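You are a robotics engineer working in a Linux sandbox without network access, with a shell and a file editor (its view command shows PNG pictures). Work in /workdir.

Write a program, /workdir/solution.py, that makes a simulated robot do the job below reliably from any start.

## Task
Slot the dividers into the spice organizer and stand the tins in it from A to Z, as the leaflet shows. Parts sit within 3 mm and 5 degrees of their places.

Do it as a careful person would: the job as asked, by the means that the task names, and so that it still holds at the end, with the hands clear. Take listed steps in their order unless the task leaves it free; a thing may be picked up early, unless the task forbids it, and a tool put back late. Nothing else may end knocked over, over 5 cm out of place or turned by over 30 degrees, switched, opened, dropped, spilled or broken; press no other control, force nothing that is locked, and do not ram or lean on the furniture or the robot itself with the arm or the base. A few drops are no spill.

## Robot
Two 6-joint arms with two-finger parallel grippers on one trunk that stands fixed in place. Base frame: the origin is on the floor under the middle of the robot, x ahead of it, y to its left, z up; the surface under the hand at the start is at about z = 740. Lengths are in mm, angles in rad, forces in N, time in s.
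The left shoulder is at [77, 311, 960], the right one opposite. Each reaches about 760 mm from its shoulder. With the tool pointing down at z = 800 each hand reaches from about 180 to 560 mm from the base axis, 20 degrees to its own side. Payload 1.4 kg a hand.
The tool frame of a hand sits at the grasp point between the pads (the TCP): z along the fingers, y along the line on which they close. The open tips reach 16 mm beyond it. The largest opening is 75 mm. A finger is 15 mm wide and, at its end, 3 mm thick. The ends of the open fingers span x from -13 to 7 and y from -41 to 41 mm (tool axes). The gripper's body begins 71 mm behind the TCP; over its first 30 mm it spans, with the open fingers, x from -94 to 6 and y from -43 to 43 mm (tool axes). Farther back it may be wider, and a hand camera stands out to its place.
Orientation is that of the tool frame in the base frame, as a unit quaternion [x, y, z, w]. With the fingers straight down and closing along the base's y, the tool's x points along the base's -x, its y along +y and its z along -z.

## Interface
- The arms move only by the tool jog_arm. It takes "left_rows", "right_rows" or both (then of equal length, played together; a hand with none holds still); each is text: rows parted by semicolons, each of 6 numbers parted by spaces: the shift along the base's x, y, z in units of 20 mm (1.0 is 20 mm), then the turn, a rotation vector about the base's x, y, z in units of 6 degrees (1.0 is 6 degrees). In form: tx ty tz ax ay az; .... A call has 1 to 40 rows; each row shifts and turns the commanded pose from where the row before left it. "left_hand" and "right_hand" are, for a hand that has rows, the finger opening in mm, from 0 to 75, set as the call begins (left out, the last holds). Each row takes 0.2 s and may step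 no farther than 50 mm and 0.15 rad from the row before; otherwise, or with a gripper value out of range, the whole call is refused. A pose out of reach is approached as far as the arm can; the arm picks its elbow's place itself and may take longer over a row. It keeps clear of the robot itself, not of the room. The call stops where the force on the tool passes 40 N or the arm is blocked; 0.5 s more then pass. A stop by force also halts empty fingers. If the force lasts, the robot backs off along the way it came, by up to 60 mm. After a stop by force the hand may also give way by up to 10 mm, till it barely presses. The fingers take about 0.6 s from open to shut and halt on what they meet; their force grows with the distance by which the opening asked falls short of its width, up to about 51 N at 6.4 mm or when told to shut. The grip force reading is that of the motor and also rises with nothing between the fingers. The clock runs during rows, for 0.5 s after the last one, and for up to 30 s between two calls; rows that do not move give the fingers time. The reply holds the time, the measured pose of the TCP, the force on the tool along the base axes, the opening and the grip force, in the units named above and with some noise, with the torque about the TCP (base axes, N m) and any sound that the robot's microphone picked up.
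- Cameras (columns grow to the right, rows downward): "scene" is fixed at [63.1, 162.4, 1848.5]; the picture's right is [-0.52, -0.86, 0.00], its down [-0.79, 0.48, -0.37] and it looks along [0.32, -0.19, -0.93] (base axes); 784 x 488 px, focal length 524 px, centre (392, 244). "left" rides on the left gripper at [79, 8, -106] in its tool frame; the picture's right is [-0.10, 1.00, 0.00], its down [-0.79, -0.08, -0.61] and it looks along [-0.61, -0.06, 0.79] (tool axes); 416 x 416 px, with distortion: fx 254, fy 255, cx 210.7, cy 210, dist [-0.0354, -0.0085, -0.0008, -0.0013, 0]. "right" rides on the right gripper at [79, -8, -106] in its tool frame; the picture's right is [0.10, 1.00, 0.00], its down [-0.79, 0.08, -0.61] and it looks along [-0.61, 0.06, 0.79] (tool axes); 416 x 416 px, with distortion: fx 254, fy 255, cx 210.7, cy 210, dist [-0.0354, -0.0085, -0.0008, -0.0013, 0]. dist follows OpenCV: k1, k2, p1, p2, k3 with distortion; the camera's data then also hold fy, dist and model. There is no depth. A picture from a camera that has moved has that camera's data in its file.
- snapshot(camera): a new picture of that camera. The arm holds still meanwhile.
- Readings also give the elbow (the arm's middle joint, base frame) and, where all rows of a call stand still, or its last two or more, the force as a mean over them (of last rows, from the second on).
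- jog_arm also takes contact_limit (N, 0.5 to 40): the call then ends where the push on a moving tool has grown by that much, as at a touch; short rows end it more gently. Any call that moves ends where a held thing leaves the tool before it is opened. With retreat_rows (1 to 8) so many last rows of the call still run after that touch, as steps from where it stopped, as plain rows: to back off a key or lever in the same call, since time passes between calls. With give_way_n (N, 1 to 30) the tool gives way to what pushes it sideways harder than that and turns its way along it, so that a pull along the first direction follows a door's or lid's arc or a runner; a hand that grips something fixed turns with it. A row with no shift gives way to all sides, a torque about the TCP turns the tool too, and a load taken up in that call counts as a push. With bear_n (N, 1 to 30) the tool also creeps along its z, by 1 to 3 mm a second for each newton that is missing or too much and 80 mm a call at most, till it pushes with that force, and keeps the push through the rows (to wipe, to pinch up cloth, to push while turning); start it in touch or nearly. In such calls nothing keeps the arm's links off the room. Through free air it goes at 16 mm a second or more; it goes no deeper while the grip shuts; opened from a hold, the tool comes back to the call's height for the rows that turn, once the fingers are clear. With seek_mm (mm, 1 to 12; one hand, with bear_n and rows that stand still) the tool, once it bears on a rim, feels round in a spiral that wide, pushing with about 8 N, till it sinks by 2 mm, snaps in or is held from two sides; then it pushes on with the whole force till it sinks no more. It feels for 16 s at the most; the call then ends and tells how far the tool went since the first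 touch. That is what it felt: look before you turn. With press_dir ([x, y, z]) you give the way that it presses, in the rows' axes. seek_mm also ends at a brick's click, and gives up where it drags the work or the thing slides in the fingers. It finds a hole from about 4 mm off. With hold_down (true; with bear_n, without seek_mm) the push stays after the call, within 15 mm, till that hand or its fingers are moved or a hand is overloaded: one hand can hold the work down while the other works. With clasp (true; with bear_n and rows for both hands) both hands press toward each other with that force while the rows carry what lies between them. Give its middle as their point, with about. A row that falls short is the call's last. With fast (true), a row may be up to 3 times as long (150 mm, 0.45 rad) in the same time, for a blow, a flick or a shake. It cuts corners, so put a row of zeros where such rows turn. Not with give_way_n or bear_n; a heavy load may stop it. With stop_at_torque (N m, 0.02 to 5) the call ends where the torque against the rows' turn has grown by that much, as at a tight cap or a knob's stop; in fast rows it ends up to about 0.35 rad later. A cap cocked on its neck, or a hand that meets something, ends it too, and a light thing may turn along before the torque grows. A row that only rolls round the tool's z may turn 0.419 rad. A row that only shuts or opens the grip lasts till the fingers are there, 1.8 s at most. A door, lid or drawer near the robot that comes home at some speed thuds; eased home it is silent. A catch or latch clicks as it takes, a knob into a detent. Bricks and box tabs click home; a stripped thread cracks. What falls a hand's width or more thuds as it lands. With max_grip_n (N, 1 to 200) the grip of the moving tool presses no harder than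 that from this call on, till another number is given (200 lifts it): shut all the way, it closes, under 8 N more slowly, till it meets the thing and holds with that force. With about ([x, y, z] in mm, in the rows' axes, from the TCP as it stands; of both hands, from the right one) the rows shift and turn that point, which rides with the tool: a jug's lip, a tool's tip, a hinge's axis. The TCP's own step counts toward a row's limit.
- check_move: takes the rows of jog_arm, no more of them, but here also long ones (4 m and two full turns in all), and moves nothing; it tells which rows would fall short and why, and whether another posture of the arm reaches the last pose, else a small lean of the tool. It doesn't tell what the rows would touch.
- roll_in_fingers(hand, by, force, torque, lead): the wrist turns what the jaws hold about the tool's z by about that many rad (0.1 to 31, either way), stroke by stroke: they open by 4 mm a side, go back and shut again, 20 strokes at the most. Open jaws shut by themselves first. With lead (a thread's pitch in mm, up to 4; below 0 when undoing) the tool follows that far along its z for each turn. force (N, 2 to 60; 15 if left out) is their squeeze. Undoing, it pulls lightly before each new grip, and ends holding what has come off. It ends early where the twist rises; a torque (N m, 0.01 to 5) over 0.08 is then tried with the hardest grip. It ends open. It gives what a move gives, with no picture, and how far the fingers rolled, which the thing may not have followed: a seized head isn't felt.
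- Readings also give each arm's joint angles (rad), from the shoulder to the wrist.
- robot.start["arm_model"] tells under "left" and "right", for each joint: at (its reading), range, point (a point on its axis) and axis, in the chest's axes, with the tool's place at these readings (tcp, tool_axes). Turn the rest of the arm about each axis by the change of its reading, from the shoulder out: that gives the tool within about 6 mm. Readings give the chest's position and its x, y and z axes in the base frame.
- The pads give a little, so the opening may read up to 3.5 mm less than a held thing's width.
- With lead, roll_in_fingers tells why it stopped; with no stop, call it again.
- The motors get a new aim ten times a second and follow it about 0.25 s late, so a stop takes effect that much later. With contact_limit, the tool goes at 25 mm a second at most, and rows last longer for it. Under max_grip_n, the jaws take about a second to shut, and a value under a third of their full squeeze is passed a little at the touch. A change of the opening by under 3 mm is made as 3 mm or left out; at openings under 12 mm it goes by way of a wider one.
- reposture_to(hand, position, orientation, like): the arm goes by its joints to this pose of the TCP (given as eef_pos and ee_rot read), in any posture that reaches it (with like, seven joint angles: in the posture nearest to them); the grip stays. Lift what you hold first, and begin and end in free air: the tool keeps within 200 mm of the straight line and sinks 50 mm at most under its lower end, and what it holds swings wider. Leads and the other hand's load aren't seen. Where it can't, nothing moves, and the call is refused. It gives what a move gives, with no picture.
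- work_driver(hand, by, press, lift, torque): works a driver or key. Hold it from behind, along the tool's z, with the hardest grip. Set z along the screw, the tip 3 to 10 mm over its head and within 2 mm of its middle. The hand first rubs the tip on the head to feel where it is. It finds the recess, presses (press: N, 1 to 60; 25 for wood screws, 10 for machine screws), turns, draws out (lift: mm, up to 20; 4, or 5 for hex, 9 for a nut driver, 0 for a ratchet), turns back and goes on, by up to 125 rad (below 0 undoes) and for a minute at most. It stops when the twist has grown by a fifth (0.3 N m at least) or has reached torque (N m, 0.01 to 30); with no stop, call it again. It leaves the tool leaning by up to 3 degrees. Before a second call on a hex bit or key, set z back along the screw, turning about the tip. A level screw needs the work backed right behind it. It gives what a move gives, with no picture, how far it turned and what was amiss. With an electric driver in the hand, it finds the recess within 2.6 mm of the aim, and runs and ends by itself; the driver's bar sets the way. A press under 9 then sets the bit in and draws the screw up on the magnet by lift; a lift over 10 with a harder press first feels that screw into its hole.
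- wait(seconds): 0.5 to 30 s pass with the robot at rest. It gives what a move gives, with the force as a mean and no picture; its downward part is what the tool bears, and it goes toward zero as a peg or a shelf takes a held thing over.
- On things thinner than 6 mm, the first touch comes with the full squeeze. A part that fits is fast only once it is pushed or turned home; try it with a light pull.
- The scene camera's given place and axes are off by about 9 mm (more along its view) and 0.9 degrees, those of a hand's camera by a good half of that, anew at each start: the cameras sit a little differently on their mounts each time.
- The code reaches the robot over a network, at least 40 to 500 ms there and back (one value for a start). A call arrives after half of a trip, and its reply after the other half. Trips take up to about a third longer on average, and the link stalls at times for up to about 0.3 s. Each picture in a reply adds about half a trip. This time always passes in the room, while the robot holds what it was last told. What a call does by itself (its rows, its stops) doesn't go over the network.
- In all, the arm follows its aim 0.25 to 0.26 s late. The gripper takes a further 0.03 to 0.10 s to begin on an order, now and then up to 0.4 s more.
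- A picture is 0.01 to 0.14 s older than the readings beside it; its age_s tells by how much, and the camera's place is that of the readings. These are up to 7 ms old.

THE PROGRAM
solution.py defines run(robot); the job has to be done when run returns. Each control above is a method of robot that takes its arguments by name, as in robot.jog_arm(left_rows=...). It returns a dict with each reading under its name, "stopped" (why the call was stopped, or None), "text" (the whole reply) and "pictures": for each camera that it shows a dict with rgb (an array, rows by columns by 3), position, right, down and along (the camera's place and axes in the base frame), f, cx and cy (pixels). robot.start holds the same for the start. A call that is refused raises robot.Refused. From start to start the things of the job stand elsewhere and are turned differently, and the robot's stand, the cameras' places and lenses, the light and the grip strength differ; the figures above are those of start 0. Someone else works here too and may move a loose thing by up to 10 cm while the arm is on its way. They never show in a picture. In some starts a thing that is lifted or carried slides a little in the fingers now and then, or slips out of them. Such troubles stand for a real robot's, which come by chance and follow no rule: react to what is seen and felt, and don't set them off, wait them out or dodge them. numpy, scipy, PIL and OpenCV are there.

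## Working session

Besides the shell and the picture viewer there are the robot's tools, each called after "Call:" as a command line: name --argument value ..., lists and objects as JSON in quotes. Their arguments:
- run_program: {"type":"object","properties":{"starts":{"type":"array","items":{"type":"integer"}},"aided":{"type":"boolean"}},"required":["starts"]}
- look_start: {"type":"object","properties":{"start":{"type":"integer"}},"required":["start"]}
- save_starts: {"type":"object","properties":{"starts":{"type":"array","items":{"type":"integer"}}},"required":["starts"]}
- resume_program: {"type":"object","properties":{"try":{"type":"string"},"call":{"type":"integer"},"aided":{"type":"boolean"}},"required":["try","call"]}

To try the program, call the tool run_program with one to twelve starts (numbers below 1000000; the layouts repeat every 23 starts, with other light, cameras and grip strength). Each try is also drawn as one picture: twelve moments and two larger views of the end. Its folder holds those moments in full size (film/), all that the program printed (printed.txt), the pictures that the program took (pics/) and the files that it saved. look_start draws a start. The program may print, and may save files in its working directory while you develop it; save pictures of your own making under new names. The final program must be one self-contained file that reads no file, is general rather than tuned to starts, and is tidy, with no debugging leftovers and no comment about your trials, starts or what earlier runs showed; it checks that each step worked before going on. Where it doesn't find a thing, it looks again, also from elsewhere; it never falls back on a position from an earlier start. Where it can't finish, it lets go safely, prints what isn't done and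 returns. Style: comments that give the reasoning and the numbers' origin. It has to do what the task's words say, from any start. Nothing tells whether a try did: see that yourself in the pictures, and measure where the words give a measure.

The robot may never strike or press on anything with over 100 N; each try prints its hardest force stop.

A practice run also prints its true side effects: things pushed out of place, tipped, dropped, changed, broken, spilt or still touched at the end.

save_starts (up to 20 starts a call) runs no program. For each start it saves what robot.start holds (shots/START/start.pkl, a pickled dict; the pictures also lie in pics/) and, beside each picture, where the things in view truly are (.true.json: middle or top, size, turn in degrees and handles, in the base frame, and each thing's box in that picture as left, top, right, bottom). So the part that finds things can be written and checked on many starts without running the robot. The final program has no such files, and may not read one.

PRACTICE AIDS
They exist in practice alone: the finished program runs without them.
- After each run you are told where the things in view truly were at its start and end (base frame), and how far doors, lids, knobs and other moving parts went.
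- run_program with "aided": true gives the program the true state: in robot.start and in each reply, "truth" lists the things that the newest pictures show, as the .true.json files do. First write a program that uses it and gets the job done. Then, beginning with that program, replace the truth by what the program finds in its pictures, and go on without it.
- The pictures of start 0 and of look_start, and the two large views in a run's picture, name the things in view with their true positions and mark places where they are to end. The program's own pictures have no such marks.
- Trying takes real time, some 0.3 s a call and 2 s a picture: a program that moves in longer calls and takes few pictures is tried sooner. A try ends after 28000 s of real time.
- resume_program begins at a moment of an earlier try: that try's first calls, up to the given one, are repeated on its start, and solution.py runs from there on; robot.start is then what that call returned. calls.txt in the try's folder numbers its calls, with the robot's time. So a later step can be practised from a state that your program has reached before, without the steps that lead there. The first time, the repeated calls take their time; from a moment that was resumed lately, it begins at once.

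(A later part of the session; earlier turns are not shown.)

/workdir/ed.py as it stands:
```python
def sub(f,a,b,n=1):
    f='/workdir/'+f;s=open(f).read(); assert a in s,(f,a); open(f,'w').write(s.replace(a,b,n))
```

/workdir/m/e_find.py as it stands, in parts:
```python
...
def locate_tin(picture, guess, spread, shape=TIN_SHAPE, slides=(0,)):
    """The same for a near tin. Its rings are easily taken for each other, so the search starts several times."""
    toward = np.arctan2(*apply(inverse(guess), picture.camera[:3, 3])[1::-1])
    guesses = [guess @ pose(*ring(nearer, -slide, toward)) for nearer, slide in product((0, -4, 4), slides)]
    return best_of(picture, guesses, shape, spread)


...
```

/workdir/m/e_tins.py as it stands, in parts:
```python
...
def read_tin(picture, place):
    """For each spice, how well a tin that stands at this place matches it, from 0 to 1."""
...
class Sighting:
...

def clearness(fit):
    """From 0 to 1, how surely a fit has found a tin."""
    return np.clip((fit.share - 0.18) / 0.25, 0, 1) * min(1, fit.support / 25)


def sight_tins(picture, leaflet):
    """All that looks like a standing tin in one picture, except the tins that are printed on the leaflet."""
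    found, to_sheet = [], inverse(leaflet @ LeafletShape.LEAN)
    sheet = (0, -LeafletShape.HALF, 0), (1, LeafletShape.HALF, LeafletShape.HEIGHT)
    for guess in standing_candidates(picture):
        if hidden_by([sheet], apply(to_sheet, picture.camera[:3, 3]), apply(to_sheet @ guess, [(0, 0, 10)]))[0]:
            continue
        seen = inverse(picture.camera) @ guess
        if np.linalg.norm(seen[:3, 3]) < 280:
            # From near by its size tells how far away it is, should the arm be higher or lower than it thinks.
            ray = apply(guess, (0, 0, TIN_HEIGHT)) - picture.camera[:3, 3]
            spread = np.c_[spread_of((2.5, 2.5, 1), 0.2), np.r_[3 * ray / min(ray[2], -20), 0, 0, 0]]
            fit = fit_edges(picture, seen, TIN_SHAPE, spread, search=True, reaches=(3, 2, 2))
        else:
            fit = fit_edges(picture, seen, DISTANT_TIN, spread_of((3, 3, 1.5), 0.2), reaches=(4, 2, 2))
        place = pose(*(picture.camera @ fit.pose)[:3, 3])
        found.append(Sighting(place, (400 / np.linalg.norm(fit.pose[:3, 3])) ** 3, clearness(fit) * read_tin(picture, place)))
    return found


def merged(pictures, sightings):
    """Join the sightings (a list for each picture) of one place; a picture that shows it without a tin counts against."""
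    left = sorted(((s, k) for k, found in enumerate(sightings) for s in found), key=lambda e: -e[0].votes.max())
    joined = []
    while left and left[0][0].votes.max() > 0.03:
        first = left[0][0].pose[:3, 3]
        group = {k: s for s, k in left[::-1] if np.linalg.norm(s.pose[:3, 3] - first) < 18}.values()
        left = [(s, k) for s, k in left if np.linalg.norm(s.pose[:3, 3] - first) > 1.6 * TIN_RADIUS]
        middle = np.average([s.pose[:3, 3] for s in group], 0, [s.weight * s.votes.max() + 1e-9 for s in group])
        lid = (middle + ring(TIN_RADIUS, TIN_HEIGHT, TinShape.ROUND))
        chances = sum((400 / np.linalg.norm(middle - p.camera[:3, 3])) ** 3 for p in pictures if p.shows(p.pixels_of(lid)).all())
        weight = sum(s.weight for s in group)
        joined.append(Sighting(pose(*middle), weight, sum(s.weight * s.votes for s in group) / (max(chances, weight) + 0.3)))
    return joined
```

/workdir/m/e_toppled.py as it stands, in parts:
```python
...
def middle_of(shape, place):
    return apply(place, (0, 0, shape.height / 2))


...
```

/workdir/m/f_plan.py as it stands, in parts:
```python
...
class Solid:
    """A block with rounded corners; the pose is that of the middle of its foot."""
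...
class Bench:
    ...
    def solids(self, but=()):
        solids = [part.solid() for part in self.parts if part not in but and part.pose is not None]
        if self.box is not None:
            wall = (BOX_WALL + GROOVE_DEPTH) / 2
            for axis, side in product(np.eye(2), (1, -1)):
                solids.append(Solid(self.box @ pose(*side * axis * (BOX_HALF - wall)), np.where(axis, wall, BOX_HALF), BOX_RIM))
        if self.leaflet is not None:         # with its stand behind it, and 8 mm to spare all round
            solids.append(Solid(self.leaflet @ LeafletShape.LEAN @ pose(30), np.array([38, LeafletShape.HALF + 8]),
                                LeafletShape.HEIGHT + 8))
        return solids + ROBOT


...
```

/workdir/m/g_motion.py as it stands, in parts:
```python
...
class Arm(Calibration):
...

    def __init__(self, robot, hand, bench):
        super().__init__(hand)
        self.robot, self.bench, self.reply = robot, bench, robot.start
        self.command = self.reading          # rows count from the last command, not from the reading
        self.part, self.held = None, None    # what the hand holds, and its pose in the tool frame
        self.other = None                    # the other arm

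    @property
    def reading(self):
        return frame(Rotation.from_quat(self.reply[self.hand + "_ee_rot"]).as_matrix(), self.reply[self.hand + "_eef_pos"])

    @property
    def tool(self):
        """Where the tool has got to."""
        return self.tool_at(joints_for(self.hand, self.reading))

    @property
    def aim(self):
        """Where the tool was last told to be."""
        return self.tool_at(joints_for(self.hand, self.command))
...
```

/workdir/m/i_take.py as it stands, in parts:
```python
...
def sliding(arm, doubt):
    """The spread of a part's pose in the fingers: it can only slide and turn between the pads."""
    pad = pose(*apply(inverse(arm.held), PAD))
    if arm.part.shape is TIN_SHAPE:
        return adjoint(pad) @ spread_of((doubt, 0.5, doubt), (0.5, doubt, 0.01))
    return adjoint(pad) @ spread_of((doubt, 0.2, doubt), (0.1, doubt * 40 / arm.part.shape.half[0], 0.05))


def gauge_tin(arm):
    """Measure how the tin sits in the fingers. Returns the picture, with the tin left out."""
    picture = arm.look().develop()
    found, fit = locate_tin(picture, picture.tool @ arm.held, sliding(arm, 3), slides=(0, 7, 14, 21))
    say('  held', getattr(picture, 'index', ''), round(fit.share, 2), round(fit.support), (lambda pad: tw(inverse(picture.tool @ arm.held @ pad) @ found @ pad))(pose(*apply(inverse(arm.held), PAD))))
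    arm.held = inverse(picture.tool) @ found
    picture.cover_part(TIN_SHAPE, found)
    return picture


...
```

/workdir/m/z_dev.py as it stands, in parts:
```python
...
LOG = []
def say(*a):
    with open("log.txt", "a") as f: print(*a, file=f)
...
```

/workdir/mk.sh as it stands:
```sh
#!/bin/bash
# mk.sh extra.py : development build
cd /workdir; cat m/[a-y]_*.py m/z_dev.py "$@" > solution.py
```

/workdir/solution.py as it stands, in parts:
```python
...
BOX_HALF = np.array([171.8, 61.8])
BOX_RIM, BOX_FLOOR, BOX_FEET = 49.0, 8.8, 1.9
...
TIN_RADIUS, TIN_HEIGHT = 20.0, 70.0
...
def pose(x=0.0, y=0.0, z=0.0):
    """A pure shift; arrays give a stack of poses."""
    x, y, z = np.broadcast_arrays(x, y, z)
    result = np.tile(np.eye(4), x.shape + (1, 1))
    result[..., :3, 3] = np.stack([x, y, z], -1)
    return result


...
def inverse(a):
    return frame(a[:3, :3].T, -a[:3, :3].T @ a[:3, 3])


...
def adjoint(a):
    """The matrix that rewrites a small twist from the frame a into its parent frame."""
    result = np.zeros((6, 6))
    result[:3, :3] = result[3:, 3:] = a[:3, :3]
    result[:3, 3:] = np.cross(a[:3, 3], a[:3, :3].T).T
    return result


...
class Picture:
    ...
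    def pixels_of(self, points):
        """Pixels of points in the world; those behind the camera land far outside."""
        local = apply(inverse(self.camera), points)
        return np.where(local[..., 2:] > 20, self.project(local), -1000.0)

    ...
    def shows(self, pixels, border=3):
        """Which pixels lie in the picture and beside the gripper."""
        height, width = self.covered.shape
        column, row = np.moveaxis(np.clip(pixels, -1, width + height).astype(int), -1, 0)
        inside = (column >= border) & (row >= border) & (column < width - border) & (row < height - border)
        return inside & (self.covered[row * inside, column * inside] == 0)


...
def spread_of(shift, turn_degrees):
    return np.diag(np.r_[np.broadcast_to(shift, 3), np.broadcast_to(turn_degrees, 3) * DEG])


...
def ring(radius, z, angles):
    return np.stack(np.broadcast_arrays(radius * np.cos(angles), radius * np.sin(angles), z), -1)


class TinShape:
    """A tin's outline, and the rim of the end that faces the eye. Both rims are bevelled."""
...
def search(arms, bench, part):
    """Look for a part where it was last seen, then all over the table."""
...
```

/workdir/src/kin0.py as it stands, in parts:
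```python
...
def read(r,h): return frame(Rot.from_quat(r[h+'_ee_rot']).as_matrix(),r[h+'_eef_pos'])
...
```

```bash
cd /workdir && cat m/e_toppled.py; sed -n 1,140p m/c_vision.py
```

```text
# ---------------------------------------------------------------- finding what has fallen

def depth_of(picture, solids):
    """For each pixel, how far off the nearest of these solids is. They count as square-cornered."""
    height, width = picture.covered.shape
    rays = picture.rays(np.stack(np.meshgrid(np.arange(1.0, width, 3), np.arange(1.0, height, 3)), -1))
    depth = np.full(rays.shape[:2], 1e4)
    for solid in solids:
        eye, ways = apply(inverse(solid.pose), picture.camera[:3, 3]), rays @ solid.pose[:3, :3] + 1e-9
        sides = (np.array([(*-solid.half, 0), (*solid.half, solid.height)])[:, None, None] - eye) / ways
        enter, leave = sides.min(0).max(-1), sides.max(0).min(-1)
        depth = np.minimum(depth, np.where((enter > 0) & (enter < leave), enter, 1e4))
    return cv2.resize(np.float32(depth * np.linalg.norm(rays, axis=-1)), (width, height), interpolation=cv2.INTER_NEAREST)


def marks_of(shape):
    """Points that have a part's colour, points on its outline, and the way outward at those, from its middle.

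    Those of a tin hold for an eye on its +x side and above its middle; its label is left out.
    """
    if shape is TIN_SHAPE:
        near, far, sides = np.array([-60, -20, 20, 60]) * DEG, np.array([130, 180, 230]) * DEG, np.array([-86, 86]) * DEG
        inside = ring(TIN_RADIUS, np.c_[[-29, -23, 23, 29]], 0.8 * near).reshape(-1, 3)
        outline = [(ring(19.5, z, sides), ring(1, 0, sides)) for z in (-27, -9, 9, 27)]
        outline += [(ring(19, 34 * up, at), ring(0.8, 0.8 * up, at)) for up, at in ((-1, near), (1, near), (1, far))]
    else:
        half, edge = shape.half[0], DIVIDER_HEIGHT / 2
        along, ends = np.linspace(10 - half, half - 10, 8 if shape is LONG_SHAPE else 4), (-13, 0, 13)
        inside = np.array(list(product(along, [0], (-12, 12))))
        outline = [([(x, 0, side * edge)], [(0, 0, side)]) for x, side in product(along, (1, -1))]
        outline += [([(side * half, 0, z)], [(side, 0, 0)]) for z, side in product(ends, (1, -1))]
    return inside, *(np.vstack(rows) for rows in zip(*outline))


class Evidence:
    """What one picture says for or against a lost part's having any pose."""

    def __init__(self, picture, bench, part):
        self.picture, self.shape, self.marks = picture, part.shape, marks_of(part.shape)
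        known = [other for other in bench.parts if other.lost or other is part]
        depth = depth_of(picture, bench.solids(but=known))
        if part.shape is TIN_SHAPE:
            # Light from the room makes a tin's side a little warmer than its lid.
            misfit = hue_misfit(colour_ratios(cv2.GaussianBlur(picture.rgb, (0, 0), 1)) - [0.02, 0.03])
            self.colour = np.float32((1 + misfit[..., spice_of(part)] / 20) ** -3)
            self.shade = np.log(picture.rgb + 15) / 0.35
        else:
            self.colour = cv2.GaussianBlur(np.float32(DividerShape.likeness(picture.rgb)), (0, 0), 0.8)
            self.shade = 1.2 * self.colour[..., None]
            alike = [other.solid(2) for other in bench.parts if other not in known and other.shape is not TIN_SHAPE]
            depth[depth_of(picture, alike) < 1e4] = 0            # before another divider it would not stand out
        self.depth = np.pad((depth * (picture.covered == 0))[1:-1, 1:-1], 1)

    def at(self, image, middles, points):
        """The image's values at these points of the part for each pose of its middle, and which points are in view."""
        points = apply(middles, points)
        pixels = np.nan_to_num(self.picture.pixels_of(points)) + 0.5
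        column, row = np.moveaxis(np.clip(pixels, 0, np.array(self.depth.shape[::-1]) - 1).astype(int), -1, 0)
        return image[row, column], np.linalg.norm(points - self.picture.camera[:3, 3], axis=-1) < self.depth[row, column] + 8

    def rate(self, middles, slack):
        """For each pose: the sum of the colour's match and its count, then the same for the contrast across the outline."""
        inside, outline, outward = self.marks
        eye = (self.picture.camera[:3, 3] - middles[:, None, :3, 3]) @ middles[:, :3, :3]
        if self.shape is TIN_SHAPE:
            middles = middles @ turn("z", np.arctan2(eye[:, 0, 1], eye[:, 0, 0])) @ turn("x", np.pi * (eye[:, 0, 2] < 0))
        else:                    # where an edge's own face is in view, the outline runs along the far face
            outline = outline + np.sign(((outline - eye) * outward).sum(-1, keepdims=True) * eye) * [0, DIVIDER_HALF, 0]
        colour, shown = self.at(self.colour, middles, inside)
        (inner, seen), (outer, free) = (self.at(self.shade, middles, outline + way * slack * outward) for way in (-1, 1))
        seen &= free | (self.shape is TIN_SHAPE)
        contrast = np.minimum(np.linalg.norm(inner - outer, axis=-1), 1)
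        return np.array([(colour * shown).mean(1), shown.mean(1), (contrast * seen).mean(1), seen.mean(1)])

    def draws(self, random, count):
        """Poses of the part's middle where the picture has its colour. Most lie flat, and many of those on the table."""
        chances = np.float64(cv2.GaussianBlur(self.colour * (self.depth > 0), (0, 0), 6)) ** 2 + 1e-9
        rows, columns = np.unravel_index(random.choice(chances.size, count, p=chances.ravel() / chances.sum()), chances.shape)
        kind = random.random(count)
        turns = (turn("z", random.uniform(0, 2 * np.pi, count))
                 @ turn("y", (kind > 0.35) * random.normal(0, 14 / self.shape.half[0], count))
                 @ turn("x", np.where(kind > 0.6, random.uniform(0, np.pi, count), np.pi / 2)))
        height = np.abs(turns[:, 2, :3]) @ [*self.shape.half, self.shape.height / 2]
        height += TABLE_Z + TRAY_FLOOR / 2 + (kind > 0.35) * random.uniform(-5, 60, count)
        return pose(*self.picture.on_level(np.c_[columns, rows] * 1.0, height[:, None]).T) @ turns


def rating(evidence, middles, slack):
    """From 0 to 1, how well each pose agrees with all pictures. What is out of view counts as a poor match."""
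    colour, shown, contrast, seen = np.hstack([sum(one.rate(some, slack) for one in evidence)
                                               for some in np.array_split(middles, len(middles) // 5000 + 1)])
    unseen = 0.15 * len(evidence)
    possible = on_table(middles[:, :3, 3]) & (middles[:, 2, 3] > TABLE_Z - 6)
    return possible * colour / (0.85 * shown + unseen) * contrast / (0.85 * seen + unseen)


def box_shape(bench, but=None):
    """The organizer with what sits in it."""
    contents = []
    for part in bench.parts:
        if part.home is not None and part is not but:
            square = pose(*part.home[:3, 3]) if part.shape is TIN_SHAPE else part.home
            corners = apply(square, corners_of((*-part.shape.half, 0), (*part.shape.half, part.shape.height)))
            contents.append((corners.min(0), corners.max(0)))
    return BoxShape(contents)


def outside_box(shape, bench, part, place):
    """The part's shape less what the organizer and its contents hide, if the part has this pose."""
    return Partly(shape, box_shape(bench, but=part).blocks, inverse(bench.box) @ place)


def middle_of(shape, place):
    return apply(place, (0, 0, shape.height / 2))


def lying_spread(shape, place, doubt):
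    """The spread of a fallen part's pose: it may be shifted, turned about its middle, and tilted a little."""
    turned = doubt * 45 / max(shape.half[0], shape.height / 2)
    return adjoint(inverse(place) @ pose(*middle_of(shape, place))) @ spread_of((doubt, doubt, 2), np.array([0.4, 0.4, 1]) * turned)


def fallen_poses(pictures, bench, part):
    """The likeliest poses of a part, whichever way it lies, each with a score. Either end may be its top.

    Many random poses are rated, and the best of them are shaken less and less to find better ones beside them.
    """
    evidence, random = [Evidence(picture, bench, part) for picture in pictures], np.random.default_rng(0)
    width, length = part.shape.height / 2, max(part.shape.height / 2, part.shape.half[0])
    middles = np.vstack([one.draws(random, 30000 // len(evidence)) for one in evidence])
    middles = middles[np.argsort(-rating(evidence, middles, 5))[:300]]
    for keep, slack in ((150, 5), (80, 4), (50, 3.5), (30, 3), (30, 2.5), (30, 2), (30, 1.5), (5, 1.5)):
        count = 6000 // len(middles)
        x, y, z, roll, pitch, yaw = random.normal(size=(6, count, len(middles))) * np.linspace(0, 1.3 * slack, count)[:, None]
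        shaken = middles @ pose(x, y, z) @ turn("x", roll / width) @ turn("y", pitch / length) @ turn("z", yaw / length)
        scores = rating(evidence, shaken.reshape(-1, 4, 4), slack).reshape(count, -1)
        order = np.argsort(-scores.max(0))
        middles, scores = shaken[scores.argmax(0)[order], order], scores.max(0)[order]
        # A few near copies of a good pose help to improve it; more would crowd out its rivals.
        kept = np.tril(apart(middles[:, None], middles) < 20, -1).sum(1) < keep / 5
        middles, scores = middles[kept][:keep], scores[kept][:keep]
    # Wood grain and print can fake colour and contrast, but not edges that run all along the outline.
    found, shape = [], DISTANT_TIN if part.shape is TIN_SHAPE else part.shape
    for place, score in zip(middles @ pose(z=-width), scores):
        fits = [locate(picture, place, outside_box(shape, bench, part, place), lying_spread(shape, place, 1.5), False)[1]
                for picture in pictures]
        found.append((place, score * sum(fit.share * fit.support for fit in fits) / (sum(fit.support for fit in fits) + 5)))
    return sorted(found, key=lambda option: -option[1])


def seam_at(picture, place):
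    """How clearly a thin line runs round the tin where its lid would end: 0.1 or more if it does, else below 0.05."""
    toward = np.arctan2(*apply(inverse(place), picture.camera[:3, 3])[1::-1])
    heights = NearTinShape.RINGS[0][0] + np.arange(-4.5, 4.6, 0.5)[:, None]
    colours = picture.sample(picture.pixels_of(apply(place, ring(TIN_RADIUS, heights, toward + np.linspace(-0.9, 0.9, 19)))))
    below, above = colours[4:-4] - colours[:-8], colours[4:-4] - colours[8:]
    thin = np.linalg.norm((below * above > 0) * np.minimum(np.abs(below), np.abs(above)), axis=2)
    return np.percentile((thin / (colours[4:-4].mean(2) + 15)).max(0), 30)


def notch_at(picture, shape, place):
    """How clearly there are gaps in the wood where a divider's notches would be, from 0 to 1."""
    points = [[(notch + aside, 0, z) for aside in np.arange(-4, 4.1)] for notch in shape.notches for z in shape.notch_heights]
    pixels = picture.pixels_of(apply(place, points))
    return np.mean(((1 - shape.likeness(picture.sample(pixels))) * picture.shows(pixels)).max(1))


def right_way_up(pictures, shape, place):
    """The pose or the one with its other end on top, whichever has the tin's seam or the divider's notches.

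    Where those are hidden, a part that only leans is taken not to have turned over.
    """
    places = place, place @ pose(z=shape.height) @ turn("x", np.pi)
    signs = [sum(seam_at(picture, place) if shape is TIN_SHAPE else notch_at(picture, shape, place) for picture in pictures)
             + 0.1 * place[2, 2] for place in places]
    say('  signs', np.round(signs, 2))
    return places[np.argmax(signs)]


# ---------------------------------------------------------------- pictures and edge fitting

def nominal_mount(hand):
    """The camera's pose in the tool frame, as the task gives it."""
    s = SIDE[hand]
    axes = [[-0.0971 * s, -0.787, -0.6092], [0.9953, -0.077 * s, -0.0592 * s], [0, -0.6121, 0.7908]]
    return frame(Rotation.from_matrix(axes).as_matrix(), [79.4, 7.75 * s, -106.3])


# Corners of a finger in the tool frame, y counted outward from its pad, measured in the hand's own
# pictures: the pad's tip, the outer edge that faces the camera, and the pad's far edge.
FINGER_TIP = np.array([[3.7, 0.2, 16.1], [-6.2, 0.0, 15.4]])
FINGER_OUTER = np.array([[5.5, 2.2, 16.0], [5.1, 7.5, -11.2], [5.7, 22.9, -49.4], [12.0, 18.8, -59.9]])
FINGER_INNER = np.array([[-6.2, 0.0, 15.4], [-21.9, 0.1, -3.0], [-40.4, 1.5, -23.1], [-55.5, 2.5, -40.2]])
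FINGER_ROOT = np.array([[6.0, 0.0, -71.0], [6.0, 24.0, -71.0], [-80.0, 0.0, -71.0], [-70.0, 24.0, -71.0]])
FINGER_CORNERS = np.vstack([FINGER_TIP, FINGER_OUTER, FINGER_INNER, FINGER_ROOT])


def on_finger(points, opening, side):
    return (points + [0, opening / 2, 0]) * [1, side, 1]


def corners_of(low, high):
    return np.array(list(product(*zip(low, high))), float)


class Picture:
    """A picture of a hand's camera, with the joint readings and the opening it was taken at."""

    def __init__(self, arm, data, opening):
        self.arm, self.opening = arm, opening
        self.raw = cv2.GaussianBlur(np.asarray(data["rgb"], np.float32), (0, 0), 0.5)
        self.focal = np.array([data["f"], data.get("fy", data["f"])])
        self.centre = np.array([data["cx"], data["cy"]]) - 0.3      # fits best with pixels counted from 0
        self.lens = data.get("dist", [0.0] * 5)
        axes = Rotation.from_matrix(np.transpose([data["right"], data["down"], data["along"]])).as_matrix()
        self.joints = joints_for(arm.hand, frame(axes, data["position"]) @ inverse(nominal_mount(arm.hand)))
        self.develop()

    def develop(self):
        """Work out all that depends on the arm's calibration."""
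        self.rgb = self.raw * self.arm.white.astype(np.float32)
        self.tool = self.arm.tool_at(self.joints)
        self.camera = self.tool @ self.arm.mount
        self.covered = np.zeros(self.raw.shape[:2], np.uint8)
        self.cover_hand(self.tool, self.opening)
        return self

    def cover_part(self, shape, place):
        self.cover(place, corners_of((*-shape.half, 0), (*shape.half, shape.height)))

    def cover_hand(self, tool, opening, sides=(1, -1)):
        for side in sides:
            self.cover(tool, on_finger(FINGER_CORNERS, opening, side))
        self.cover(tool, corners_of((-94, -47, -90), (9, 47, -63)))

    def cover(self, place, corners):
        """Leave out the pixels behind a convex solid with these corners in its own frame."""
        pixels = self.project(apply(inverse(self.camera) @ place, corners))
        hull = cv2.convexHull(np.round(pixels).astype(np.int32))
        cv2.fillConvexPoly(self.covered, hull, 1)
        cv2.polylines(self.covered, [hull], True, 1, 6)

    def project(self, points):
        """Pixels of points in the camera's frame."""
        depth = np.maximum(points[..., 2], 1.0)
        x, y = points[..., 0] / depth, points[..., 1] / depth
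        k1, k2, p1, p2, k3 = self.lens
        r = np.minimum(x * x + y * y, 2.0)       # beyond the picture's corner the polynomial folds back
        gain = 1 + r * (k1 + r * (k2 + r * k3))
        bent = np.stack([x * gain + 2 * p1 * x * y + p2 * (r + 2 * x * x),
                         y * gain + p1 * (r + 2 * y * y) + 2 * p2 * x * y], -1)
        return bent * self.focal + self.centre

    def pixels_of(self, points):
        """Pixels of points in the world; those behind the camera land far outside."""
        local = apply(inverse(self.camera), points)
        return np.where(local[..., 2:] > 20, self.project(local), -1000.0)

    def rays(self, pixels):
        """The directions in the world in which these pixels look."""
        rays = np.concatenate([(pixels - self.centre) / self.focal, np.ones_like(pixels[..., :1])], -1)
        for _ in range(3):
            rays[..., :2] += (pixels - self.project(100 * rays)) / self.focal
        return rays @ self.camera[:3, :3].T

    def on_level(self, pixels, z):
        """The points at this height that the pixels show; very far ones for pixels that look past that level."""
        rays = self.rays(pixels)
        return self.camera[:3, 3] + rays * (z - self.camera[2, 3]) / np.minimum(rays[..., 2:], -0.01)

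    def sample(self, pixels, image=None, outside=None):
        """Interpolated values at an array of pixels with two leading axes."""
        border = cv2.BORDER_REPLICATE if outside is None else cv2.BORDER_CONSTANT
        return cv2.remap(self.rgb if image is None else image, pixels.astype(np.float32), None, cv2.INTER_LINEAR,
                         borderMode=border, borderValue=outside or 0)

    def shows(self, pixels, border=3):
        """Which pixels lie in the picture and beside the gripper."""
        height, width = self.covered.shape
        column, row = np.moveaxis(np.clip(pixels, -1, width + height).astype(int), -1, 0)
        inside = (column >= border) & (row >= border) & (column < width - border) & (row < height - border)
        return inside & (self.covered[row * inside, column * inside] == 0)


def hidden_by(blocks, eye, points):
    """Which points lie behind one of the axis-aligned blocks, each given as (low corner, high corner)."""
    if len(blocks) == 0:
        return np.zeros(len(points), bool)
    blocks, sight = np.asarray(blocks, float), (eye - points + 1e-9)[:, None]
    low = (blocks[:, 0] + 0.05 - points[:, None]) / sight
    high = (blocks[:, 1] - 0.05 - points[:, None]) / sight
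    enter, leave = np.minimum(low, high).max(2), np.maximum(low, high).min(2)
    return ((leave > np.maximum(enter, 0)) & (enter < 1)).any(1)


def along_lines(lines, step, margin=1.2):
    """Edge samples (point, direction, way to the thing's own side) on lines (start, end, that way)."""
    samples = []
    for start, end, inward in lines:
        span = np.subtract(end, start, dtype=float)
        length = np.linalg.norm(span)
        for at in np.linspace(margin, length - margin, max(2, int((length - 2 * margin) / step) + 1)):
            samples.append([start + span * at / length, span / length, inward])
    return np.array(samples, float)


def steps_in(profiles):
    """The change over two pixels, along profiles that are sampled every half pixel."""
    return profiles[:, 4:] - profiles[:, :-4]


def brightness_of(profiles):
    return profiles.mean((1, 2))[:, None] + 15


@dataclass
class Fit:
```

```bash
cd /workdir && cat > /tmp/e2.py <<'EOF'
import sys; sys.path.insert(0,'/workdir')
from ed import sub
T='m/e_tins.py'
sub(T,'''        found.append(Sighting(place, (400 / np.linalg.norm(fit.pose[:3, 3])) ** 3, clearness(fit) * read_tin(picture, place)))
''','''        found.append(Sighting(place, nearness(picture, place[:3, 3]), clearness(fit) * read_tin(picture, place)))
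''')
sub(T,'''        lid = (middle + ring(TIN_RADIUS, TIN_HEIGHT, TinShape.ROUND))
        chances = sum((400 / np.linalg.norm(middle - p.camera[:3, 3])) ** 3 for p in pictures if p.shows(p.pixels_of(lid)).all())
''','''        lid = middle + ring(TIN_RADIUS, TIN_HEIGHT, TinShape.ROUND)
        chances = sum(nearness(picture, middle) for picture in pictures if picture.shows(picture.pixels_of(lid)).all())
''')
sub(T,'''def clearness(fit):''','''def nearness(picture, point):
    return (400 / np.linalg.norm(point - picture.camera[:3, 3])) ** 3


def clearness(fit):''')
P='m/e_toppled.py'
sub(P,'''        rows, columns = np.unravel_index(random.choice(chances.size, count, p=chances.ravel() / chances.sum()), chances.shape)
''','''        rows, columns = np.divmod(random.choice(chances.size, count, p=chances.ravel() / chances.sum()), chances.shape[1])
''')
sub(P,'''    turned = doubt * 45 / max(shape.half[0], shape.height / 2)
    return adjoint(inverse(place) @ pose(*middle_of(shape, place))) @ spread_of((doubt, doubt, 2), np.array([0.4, 0.4, 1]) * turned)
''','''    turns = np.array([0.4, 0.4, 1]) * doubt * 45 / max(shape.half[0], shape.height / 2)
    return adjoint(inverse(place) @ pose(*middle_of(shape, place))) @ spread_of((doubt, doubt, 2), turns)
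''')
sub(P,'''        count = 6000 // len(middles)
        x, y, z, roll, pitch, yaw = random.normal(size=(6, count, len(middles))) * np.linspace(0, 1.3 * slack, count)[:, None]
''','''        count = 6000 // len(middles)
        shakes = np.linspace(0, 1.3 * slack, count)[:, None]
        x, y, z, roll, pitch, yaw = random.normal(size=(6, count, len(middles))) * shakes
''')
sub(P,'''    points = [[(notch + aside, 0, z) for aside in np.arange(-4, 4.1)] for notch in shape.notches for z in shape.notch_heights]
''','''    points = [[(x + aside, 0, z) for aside in np.arange(-4, 4.1)] for x, z in product(shape.notches, shape.notch_heights)]
''')
sub('m/f_plan.py','''                solids.append(Solid(self.box @ pose(*side * axis * (BOX_HALF - wall)), np.where(axis, wall, BOX_HALF), BOX_RIM))
''','''                middle = self.box @ pose(*side * axis * (BOX_HALF - wall))
                solids.append(Solid(middle, np.where(axis, wall, BOX_HALF), BOX_RIM))
''')
EOF
python3 /tmp/e2.py
cat > mkfinal.py <<'EOF'
import ast, glob, re, sys
src = "".join(open(f).read() for f in sorted(glob.glob('/workdir/m/[a-y]_*.py')))
tree = ast.parse(src); drop = set()
def dbg(n): return isinstance(n, ast.Expr) and isinstance(n.value, ast.Call) and getattr(n.value.func, 'id', '') in ('say', 'checkpoint')
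for n in ast.walk(tree):
    if dbg(n) or (isinstance(n, ast.If) and not n.orelse and all(dbg(b) for b in n.body) and n.lineno == n.body[0].lineno):
        drop |= set(range(n.lineno, n.end_lineno + 1))
out = "".join(l for k, l in enumerate(src.splitlines(True), 1) if k not in drop)
tree = ast.parse(out)
assert not re.search(r"\bsay\(|checkpoint|\btw\(|getattr", out)
# unused / undefined names
import builtins, symtable
names = [n.id for n in ast.walk(tree) if isinstance(n, ast.Name) and isinstance(n.ctx, ast.Load)] + [n.attr for n in ast.walk(tree) if isinstance(n, ast.Attribute) and isinstance(n.ctx, ast.Load)]
top = symtable.symtable(out, 'x', 'exec'); defined = {s.get_name() for s in top.get_symbols() if s.is_assigned() or s.is_imported() or s.is_namespace()}
print('unused top', sorted(d for d in defined if d not in names and d != 'run'))
def walk(t):
    for s in t.get_symbols():
        if s.is_global() and s.get_name() not in defined and not hasattr(builtins, s.get_name()): print('UNDEFINED', t.get_name(), s.get_name())
    for c in t.get_children(): walk(c)
walk(top)
for f in ast.walk(tree):
    if isinstance(f, ast.FunctionDef):
        loads = {n.id for n in ast.walk(f) if isinstance(n, ast.Name) and isinstance(n.ctx, ast.Load)}
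        stores = {n.id for n in ast.walk(f) if isinstance(n, ast.Name) and isinstance(n.ctx, ast.Store)} | {a.arg for a in f.args.args}
        un = stores - loads - {'_', 'self'}
        if un: print('unused in', f.name, un)
        if f.name not in names and not f.name.startswith('__') and f.name != 'run': print('unused function', f.name)
print('long', [(k, len(l)) for k, l in enumerate(out.splitlines(), 1) if len(l) > 125], 'lines', out.count('\n'))
open(sys.argv[1] if len(sys.argv) > 1 else '/workdir/solution.py', 'w').write(out)
EOF
python3 mkfinal.py; python3 -c "import solution"; cat dv.py | head -30
```

```text
unused top []
unused in gauge_tin {'fit'}
unused in edges {'eye'}
unused in edges {'eye'}
unused function force
long [] lines 2605
import os;os.environ['OPENBLAS_NUM_THREADS']='1'
import glob,pickle,sys,time
for f in sorted(glob.glob('/workdir/m/[a-y]_*.py')): exec(compile(open(f).read(),f,'exec'))
np.set_printoptions(precision=2,suppress=True,linewidth=190)
cv2.setNumThreads(1)
from sv import survey
def big(p,s=1,g=1): return cv2.resize((255*(np.clip(p.rgb[...,::-1],0,255)/255)**g).astype(np.uint8),None,fx=s,fy=s,interpolation=cv2.INTER_CUBIC)
def dots(im,uv,s=1,col=(0,255,0),r=10):
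    for u in np.reshape(uv,(-1,2)):
        if abs(u).max()<3000: cv2.circle(im,(int((u[0]+.5)*s*16-8),int((u[1]+.5)*s*16-8)),r,col,-1,cv2.LINE_AA,4)
def show(im,p,T,shape,s=1,col=(0,255,0),r=10): dots(im,p.project(apply(T,shape.edges(inverse(T)[:3,3])[:,0])),s,col,r)
def txt(im,t,at=(4,16)): cv2.putText(im,str(t),at,0,.5,(0,0,0),3);cv2.putText(im,str(t),at,0,.5,(0,255,255),1)
def grid(ims,n,name='s'):
    ims=list(ims)
    while len(ims)%n: ims.append(np.zeros_like(ims[0]))
    cv2.imwrite(f'/workdir/v/{name}.png',np.vstack([np.hstack(ims[i:i+n]) for i in range(0,len(ims),n)]))
def tw(T): return to_twist(T)*[1,1,1,57.3,57.3,57.3]
def tpose(t): return pose(t['centre'][0],t['centre'][1],t['foot_top_z'][0])@turn('z',t['yaw']*DEG)
def calibrated(i):
    st,V,T=survey(i);C=pickle.load(open('/workdir/cal.pkl','rb'))[i];A={};P={}
    for h in C:
        c=A[h]=Calibration(h);c.values,c.base,c.white,c.box_guess=C[h]
        P[h]=[Picture(c,p,r[h+'_gripper_width']) for cam,p,r in V if cam==h]
    return A,P,T
class Lazy:
    def __init__(self,L): self.L=L;self.c={}
    def __len__(self): return len(self.L)
    def __iter__(self): return (self.make(k) for k in range(len(self.L)))
    def make(self,k):
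        e=self.L[k];c=Calibration(e['hand']);c.values,c.base,c.white,c.box_guess=e['cal']
```

```bash
cd /workdir && cat > /tmp/e3.py <<'EOF'
import sys; sys.path.insert(0,'/workdir')
from ed import sub
sub('m/g_motion.py','''    @property
    def force(self):
        return np.array(self.reply[self.hand + "_force"])

''','')
sub('m/z_dev.py',"def say(*a):","Arm.force = property(lambda self: np.array(self.reply[self.hand + '_force']))\ndef say(*a):")
sub('m/i_take.py',"    found, fit = locate_tin(picture, picture.tool @ arm.held, sliding(arm, 3), slides=(0, 7, 14, 21))","    found, _ = locate_tin(picture, picture.tool @ arm.held, sliding(arm, 3), slides=(0, 7, 14, 21))")
sub('m/i_take.py',"say('  held', getattr(picture, 'index', ''), round(fit.share, 2), round(fit.support),","say('  held', getattr(picture, 'index', ''), round(_.share, 2), round(_.support),")
EOF
python3 /tmp/e3.py; python3 mkfinal.py /tmp/final.py; grep -n "\.force" /tmp/final.py; time python3 t71.py 'range(23)' '[1]' 2>&1 | cut -c1-260
```

```text
unused top []
unused in edges {'eye'}
unused in edges {'eye'}
long [] lines 2601
0/1 17s i4 room 0.19 
1/1 14s i4 room 0.26 
2/1 15s i4 room 0.19 
3/1 14s i4 room 0.16 sho:r5>l25
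4/1 14s i4 room 0.24 
5/1 17s i4 room 0.17 
6/1 15s i4 room 0.24 
7/1 12s i4 room 0.25 lon:r10w30/380 gin:l5>r10
8/1 13s i4 room 0.20 
9/1 14s i4 room 0.20 
10/1 13s i4 room 0.23 sho:r23Rw50/327 sho:r10w50/347
11/1 11s i4 room 0.20 
12/1 13s i4 room 0.21 
13/1 11s i4 room 0.25 
14/1 15s i4 room 0.20 sho:r10>l20 fen:r69b0.32.r25
15/1 14s i4 room 0.26 mac:l10>r20
16/1 12s i4 room 0.26 
17/1 13s i4 room 0.26 gin:l30>r20
18/1 16s i4 room 0.23 sum:l65>r20
19/1 15s i4 room 0.23 mac:l45>r15
20/1 12s i4 room 0.25 
21/1 12s i4 room 0.26 
22/1 15s i4 room 0.21 tur:l50>r10
real	2m45.112s
user	4m50.200s
sys	0m23.335s
```

```bash
cd /workdir && ./mk.sh && python3 -c "import solution" && tail -3 solution.py && cat st.sh && cat ev.py | head -30
```

```text
    except Trouble as e: say('TROUBLE FINAL', e)
    finally: save_log()
def main(robot): _run(robot)
#!/bin/bash
# st.sh RUN: threading outcomes, troubles, inspection
cd /workdir
for d in runs/$1*; do echo -n "$(basename $d): "; grep -E "^RESULT (short|long) div" $d/log.txt | awk '{printf "%s%s", ($2=="long"?"L":"s"), ($5=="True"?"+ ":"- ")}'; echo -n " centre: $(grep -cE '^RESULT .* tin' $d/log.txt) insp: $(grep -c 'CHECKPOINT.*inspect' $d/log.txt) relays: $(grep -c '^PLAN.*array' $d/log.txt)"; echo; grep -E 'TROUBLE|!!' $d/log.txt | cut -c1-130 | uniq -c | head -${2:-12}; grep -A12 Traceback $d/printed.txt | cut -c1-200; done
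"""ev.py RUN: last true place of each part against its home, from the truth beside the pictures"""
from dv import *
def boxpose(truths):
    b=[t for T in truths for t in T if 'organizer' in t['name']][-1];return b
for d in sorted(glob.glob(f'/workdir/runs/{sys.argv[1]}*')):
    L=pickle.load(open(d+'/log.pkl','rb'));last={};sh=[]
    for k,e in enumerate(L):
        T=e['truth'] or []
        for t in T: last[t['name']]=t
        s=[t for t in T if 'short' in t['name'] and abs(t['centre'][2]-769)<1.5]
        if len(s)==5: sh=s
    if not last: continue
    b=last['spice organizer'];B=pose(*b['centre'][:2],740)@turn('z',b['yaw']*DEG)
    if sh:
        c=np.array([t['centre'][:2] for t in sh]);loc=apply(inverse(B),np.c_[c,[740]*5])[:,:2];a=np.polyfit(loc[:,0],loc[:,1],1)[0]
        B=B@pose(*loc.mean(0)*5/6)@turn('z',np.clip(a*.6,-.5*DEG,.5*DEG))
    cells=[(CELL*c,CELL*r) for r in (.5,-.5) for c in np.arange(-2.5,3)];out=[]
    for n,c,q in zip(SPICES,cells,L[-1]['parts'][6:]):
        t=last.get(n+' tin');e=apply(inverse(B),t['centre'])[:2]-c if t else np.full(2,np.nan)
        m=None if q[2] is None else q[2][:2,3]-c
        out.append(f"{n[:2]} {e[0]:.1f},{e[1]:.1f}"+('' if m is None else f"({m[0]:.1f},{m[1]:.1f})")+('!!' if not np.hypot(*e)<2.9 else ''))
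    print(d[-11:],' '.join(out))
```

Call:
run_program --starts '[102,106,118,122]' --aided false

```text
start 102: the program ran to its end; ended at 1231 s after 599 calls; force stops 0; side effects: none; picture: runs/052_start102/film.png
truly, at the start (base frame, mm): spice organizer middle [366.0, -116.0, 764.0], turned -141.0 degrees; short divider middle [204.0, -375.0, 764.0], turned -89.0 degrees; short divider middle [240.0, -375.0, 764.0], turned -89.0 degrees; short divider middle [276.0, -374.0, 764.0], turned -89.0 degrees; short divider middle [312.0, -373.0, 764.0], turned -89.0 degrees; short divider middle [348.0, -373.0, 764.0], turned -89.0 degrees; long divider middle [348.0, -481.0, 764.0], turned 1.0 degrees; anise tin middle [488.0, 84.0, 775.0], turned -107.0 degrees; basil tin middle [333.0, 374.0, 775.0], turned -56.0 degrees; chili tin middle [561.0, -601.0, 775.0], turned -144.0 degrees; dill tin middle [378.0, 272.0, 779.0], turned -81.0 degrees; fennel tin middle [486.0, -435.0, 779.0], turned -25.0 degrees; ginger tin middle [246.0, 83.0, 775.0], turned 115.0 degrees; mace tin middle [399.0, 84.0, 775.0], turned -60.0 degrees; nutmeg tin middle [420.0, -358.0, 779.0], turned -60.0 degrees; oregano tin middle [279.0, 447.0, 775.0], turned -115.0 degrees
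truly, at the end (base frame, mm): spice organizer middle [366.0, -115.0, 764.0], turned -141.0 degrees; short divider middle [452.0, -47.0, 769.0], turned 129.0 degrees; short divider middle [409.0, -81.0, 769.0], turned -51.0 degrees; short divider middle [366.0, -116.0, 769.0], turned -51.0 degrees; short divider middle [323.0, -150.0, 769.0], turned -51.0 degrees; short divider middle [280.0, -185.0, 769.0], turned -51.0 degrees; long divider middle [366.0, -115.0, 769.0], turned 39.0 degrees; anise tin middle [490.0, -51.0, 784.0], turned -152.0 degrees; basil tin middle [446.0, -85.0, 784.0], turned -107.0 degrees; chili tin middle [405.0, -121.0, 784.0], turned -121.0 degrees; dill tin middle [362.0, -156.0, 784.0], turned -87.0 degrees; fennel tin middle [318.0, -188.0, 784.0], turned 6.0 degrees; ginger tin middle [276.0, -224.0, 784.0], turned 86.0 degrees; mace tin middle [456.0, -7.0, 784.0], turned -36.0 degrees; nutmeg tin middle [412.0, -42.0, 784.0], turned 24.0 degrees; oregano tin middle [369.0, -77.0, 784.0], turned -180.0 degrees
All dividers and tins are in. The dill tin is farthest from its place, by 1.4 mm.

start 106: the program ran to its end; ended at 1640 s after 690 calls; force stops 0; side effects: none; picture: runs/052_start106/film.png
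truly, at the start (base frame, mm): spice organizer middle [510.0, -19.0, 764.0], turned -91.0 degrees; short divider middle [353.0, -329.0, 764.0], turned -90.0 degrees; short divider middle [389.0, -329.0, 764.0], turned -90.0 degrees; short divider middle [425.0, -329.0, 764.0], turned -90.0 degrees; short divider middle [461.0, -329.0, 764.0], turned -90.0 degrees; short divider middle [497.0, -330.0, 764.0], turned -90.0 degrees; long divider middle [494.0, -438.0, 764.0], turned 0.0 degrees; anise tin middle [440.0, 226.0, 779.0], turned 20.0 degrees; basil tin middle [350.0, -35.0, 775.0], turned 82.0 degrees; chili tin middle [363.0, -108.0, 775.0], turned -123.0 degrees; dill tin middle [466.0, 334.0, 779.0], turned 29.0 degrees; fennel tin middle [811.0, -310.0, 775.0], turned 85.0 degrees; ginger tin middle [355.0, 110.0, 775.0], turned -129.0 degrees; mace tin middle [665.0, 33.0, 775.0], turned 177.0 degrees; nutmeg tin middle [397.0, -183.0, 775.0], turned -155.0 degrees; oregano tin middle [545.0, 363.0, 779.0], turned -153.0 degrees
truly, at the end (base frame, mm): spice organizer middle [509.0, -19.0, 764.0], turned -91.0 degrees; short divider middle [512.0, 91.0, 769.0], turned -1.0 degrees; short divider middle [511.0, 36.0, 769.0], turned -1.0 degrees; short divider middle [510.0, -19.0, 769.0], turned -1.0 degrees; short divider middle [508.0, -74.0, 769.0], turned -1.0 degrees; short divider middle [508.0, -129.0, 769.0], turned -1.0 degrees; long divider middle [509.0, -19.0, 769.0], turned 89.0 degrees; anise tin middle [539.0, 117.0, 784.0], turned -12.0 degrees; basil tin middle [538.0, 63.0, 784.0], turned 80.0 degrees; chili tin middle [538.0, 8.0, 784.0], turned -102.0 degrees; dill tin middle [536.0, -47.0, 784.0], turned -39.0 degrees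; fennel tin middle [536.0, -102.0, 784.0], turned 135.0 degrees; ginger tin middle [534.0, -158.0, 784.0], turned -146.0 degrees; mace tin middle [484.0, 119.0, 784.0], turned 100.0 degrees; nutmeg tin middle [483.0, 65.0, 784.0], turned -126.0 degrees; oregano tin middle [481.0, 8.0, 784.0], turned 152.0 degrees
the short divider is not where it was
the fennel tin is harder to reach than it seemed
the mace tin is not where it was
the organizer is not where it was
All dividers and tins are in. The oregano tin is farthest from its place, by 1.4 mm.

start 118: the program ran to its end; ended at 1341 s after 626 calls; force stops 0; side effects: none; picture: runs/052_start118/film.png
truly, at the start (base frame, mm): spice organizer middle [541.0, -37.0, 764.0], turned -98.0 degrees; short divider middle [367.0, -325.0, 764.0], turned -92.0 degrees; short divider middle [403.0, -326.0, 764.0], turned -92.0 degrees; short divider middle [439.0, -327.0, 764.0], turned -92.0 degrees; short divider middle [475.0, -328.0, 764.0], turned -92.0 degrees; short divider middle [511.0, -329.0, 764.0], turned -92.0 degrees; long divider middle [506.0, -437.0, 764.0], turned -2.0 degrees; anise tin middle [644.0, 466.0, 775.0], turned 39.0 degrees; basil tin middle [358.0, -20.0, 775.0], turned 49.0 degrees; chili tin middle [691.0, -177.0, 775.0], turned -25.0 degrees; dill tin middle [512.0, 290.0, 779.0], turned -67.0 degrees; fennel tin middle [590.0, -309.0, 779.0], turned -4.0 degrees; ginger tin middle [392.0, 56.0, 775.0], turned 174.0 degrees; mace tin middle [591.0, 310.0, 779.0], turned -76.0 degrees; nutmeg tin middle [509.0, -549.0, 775.0], turned 87.0 degrees; oregano tin middle [403.0, 344.0, 779.0], turned 125.0 degrees
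truly, at the end (base frame, mm): spice organizer middle [541.0, -37.0, 764.0], turned -98.0 degrees; short divider middle [556.0, 72.0, 769.0], turned 172.0 degrees; short divider middle [548.0, 17.0, 769.0], turned -8.0 degrees; short divider middle [541.0, -37.0, 769.0], turned -8.0 degrees; short divider middle [533.0, -91.0, 769.0], turned -8.0 degrees; short divider middle [526.0, -146.0, 769.0], turned -8.0 degrees; long divider middle [541.0, -37.0, 769.0], turned 82.0 degrees; anise tin middle [586.0, 95.0, 784.0], turned -29.0 degrees; basil tin middle [579.0, 42.0, 784.0], turned 41.0 degrees; chili tin middle [571.0, -13.0, 784.0], turned -18.0 degrees; dill tin middle [565.0, -69.0, 784.0], turned -90.0 degrees; fennel tin middle [556.0, -121.0, 784.0], turned 33.0 degrees; ginger tin middle [549.0, -177.0, 784.0], turned 142.0 degrees; mace tin middle [531.0, 104.0, 784.0], turned -137.0 degrees; nutmeg tin middle [524.0, 49.0, 784.0], turned 154.0 degrees; oregano tin middle [517.0, -7.0, 784.0], turned 50.0 degrees
the sumac tin is not where it was
All dividers and tins are in. The turmeric tin is farthest from its place, by 1.8 mm.

start 122: the program ran to its end; ended at 1439 s after 621 calls; force stops 0; side effects: none; picture: runs/052_start122/film.png
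truly, at the start (base frame, mm): spice organizer middle [459.0, -194.0, 764.0], turned -91.0 degrees; short divider middle [267.0, -504.0, 764.0], turned -88.0 degrees; short divider middle [303.0, -503.0, 764.0], turned -88.0 degrees; short divider middle [339.0, -502.0, 764.0], turned -88.0 degrees; short divider middle [375.0, -501.0, 764.0], turned -88.0 degrees; short divider middle [411.0, -499.0, 764.0], turned -88.0 degrees; long divider middle [412.0, -607.0, 764.0], turned 2.0 degrees; anise tin middle [346.0, -64.0, 775.0], turned -178.0 degrees; basil tin middle [271.0, -56.0, 775.0], turned 83.0 degrees; chili tin middle [275.0, -358.0, 775.0], turned -121.0 degrees; dill tin middle [428.0, 184.0, 779.0], turned 0.0 degrees; fennel tin middle [475.0, -440.0, 779.0], turned -56.0 degrees; ginger tin middle [449.0, 332.0, 775.0], turned 24.0 degrees; mace tin middle [305.0, -165.0, 775.0], turned 137.0 degrees; nutmeg tin middle [249.0, -293.0, 775.0], turned 87.0 degrees; oregano tin middle [235.0, -132.0, 775.0], turned 25.0 degrees
truly, at the end (base frame, mm): spice organizer middle [459.0, -194.0, 764.0], turned -91.0 degrees; short divider middle [462.0, -84.0, 769.0], turned -1.0 degrees; short divider middle [460.0, -139.0, 769.0], turned -2.0 degrees; short divider middle [459.0, -194.0, 769.0], turned -1.0 degrees; short divider middle [458.0, -249.0, 769.0], turned -2.0 degrees; short divider middle [456.0, -304.0, 769.0], turned -2.0 degrees; long divider middle [459.0, -195.0, 769.0], turned 89.0 degrees; anise tin middle [490.0, -59.0, 784.0], turned -157.0 degrees; basil tin middle [488.0, -113.0, 784.0], turned 59.0 degrees; chili tin middle [488.0, -168.0, 784.0], turned -18.0 degrees; dill tin middle [485.0, -223.0, 784.0], turned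 -10.0 degrees; fennel tin middle [485.0, -278.0, 784.0], turned -81.0 degrees; ginger tin middle [483.0, -334.0, 784.0], turned -136.0 degrees; mace tin middle [434.0, -56.0, 784.0], turned 157.0 degrees; nutmeg tin middle [433.0, -111.0, 784.0], turned 93.0 degrees; oregano tin middle [431.0, -167.0, 784.0], turned -37.0 degrees
All dividers and tins are in. The oregano tin is farthest from its place, by 1.6 mm.
```

```bash
cd /workdir && ./st.sh 052 && grep -h "^INSPECT" runs/052_start118/log.txt | cut -c1-150 && cat > tru.py <<'EOF'
"""tru.py: paste 'at the end' lines on stdin -> offsets in the organizer's frame"""
import re,sys,numpy as np
S="anise basil chili dill fennel ginger mace nutmeg oregano pepper sumac turmeric".split()
cells=dict(zip(S,[(55*c,55*r) for r in (.5,-.5) for c in np.arange(-2.5,3)]))
for line in sys.stdin:
    T=[(n.strip(),np.array(eval(m)),float(a)) for n,m,a in re.findall(r"([a-z ]+) middle (\[[^\]]*\]), turned (-?[\d.]+)",line)]
    if not T: continue
    c,a=T[0][1],np.radians(T[0][2]);sh=np.array([m[:2] for n,m,_ in T if 'short' in n])
    R=lambda a:np.array([[np.cos(a),np.sin(a)],[-np.sin(a),np.cos(a)]])
    loc=(sh-c[:2])@R(a).T;a+=np.clip(.6*np.polyfit(loc[:,0],loc[:,1],1)[0],-.009,.009)
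    o=np.mean([m[:2] for n,m,_ in T if 'divider' in n or 'organ' in n],0)
    print('div z',sorted({m[2] for n,m,_ in T if 'divider' in n}),'tin z',sorted({m[2] for n,m,_ in T if 'tin' in n}),' '.join(f"{n[:3]} {np.linalg.norm(R(a)@(m[:2]-o)-cells[n.split()[0]]):.1f}" for n,m,_ in T if 'tin' in n))
EOF
ls runs/052_start118 | head -30
```

```text
052_start102: s+ s+ s+ s+ s- s+ L+  centre: 22 insp: 2 relays: 0
052_start106: s+ s- s+ s+ s+ s- s+ L+  centre: 21 insp: 1 relays: 1
      1 TROUBLE the short divider is not where it was
      1 TROUBLE the fennel tin is harder to reach than it seemed
      1 TROUBLE the mace tin is not where it was
      1 TROUBLE the organizer is not where it was
052_start118: s+ s+ s+ s+ s+ L+  centre: 21 insp: 1 relays: 1
      1 TROUBLE the sumac tin is not where it was
052_start122: s+ s+ s+ s+ s+ L+  centre: 24 insp: 1 relays: 1
INSPECT anise tin [ 0.5  -0.37] was [-0.13 -0.58] 2 [[-0.3, -1.0], [0.8, 0.1]]
INSPECT basil tin [-0.74 -0.75] was [-0.31 -0.31] 2 [[-0.6, -0.9], [0.7, -0.2]]
INSPECT chili tin [-0.73 -1.19] was [-0.72 -0.99] 3 [[-1.4, -1.5], [0.1, -0.2], [0.3, 0.1]]
INSPECT dill tin [1.03 0.14] was [0.65 0.91] 3 [[-0.5, -1.2], [0.2, 0.5], [0.0, -0.1]]
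INSPECT fennel tin [-1.19 -1.09] was [-1.04 -1.  ] 2 [[-0.3, -0.4], [0.1, 0.0]]
INSPECT ginger tin [-0.56 -0.94] was [-0.18 -0.67] 3 [[-0.9, -0.5], [-0.7, -0.7], [0.1, -0.0]]
INSPECT mace tin [-0.72 -1.44] was [-0.87 -1.16] 3 [[-0.1, 0.1], [0.7, -0.4], [1.2, -0.4]]
INSPECT nutmeg tin [-1.07 -0.93] was [-1.33 -0.04] 3 [[-0.5, -0.7], [0.4, 0.1], [0.9, -0.2]]
INSPECT oregano tin [ 1.4  -0.17] was [0.92 0.4 ] 4 [[-0.3, -0.0], [0.1, 0.0], [-0.0, 0.1], [0.0, -0.3]]
INSPECT pepper tin [-0.49 -1.03] was [-0.53 -0.29] 3 [[-1.4, -0.9], [-0.2, -0.6], [0.3, 0.3]]
INSPECT sumac tin [1.14 0.01] was [0.65 0.69] 3 [[-1.5, -0.9], [-0.5, -0.3], [0.4, -0.1]]
INSPECT turmeric tin [-0.28 -1.73] was [-0.89 -0.91] 2 [[-0.9, -0.7], [0.1, 0.1]]
calls.pkl
calls.txt
cp109.pkl
cp142.pkl
cp173.pkl
cp204.pkl
cp235.pkl
cp270.pkl
cp290.pkl
cp310.pkl
cp330.pkl
cp355.pkl
cp389.pkl
cp415.pkl
cp454.pkl
cp487.pkl
cp512.pkl
cp54.pkl
cp548.pkl
cp582.pkl
cp615.pkl
film
film.png
log.pkl
log.txt
moves.txt
pics
printed.txt
solution.py
```

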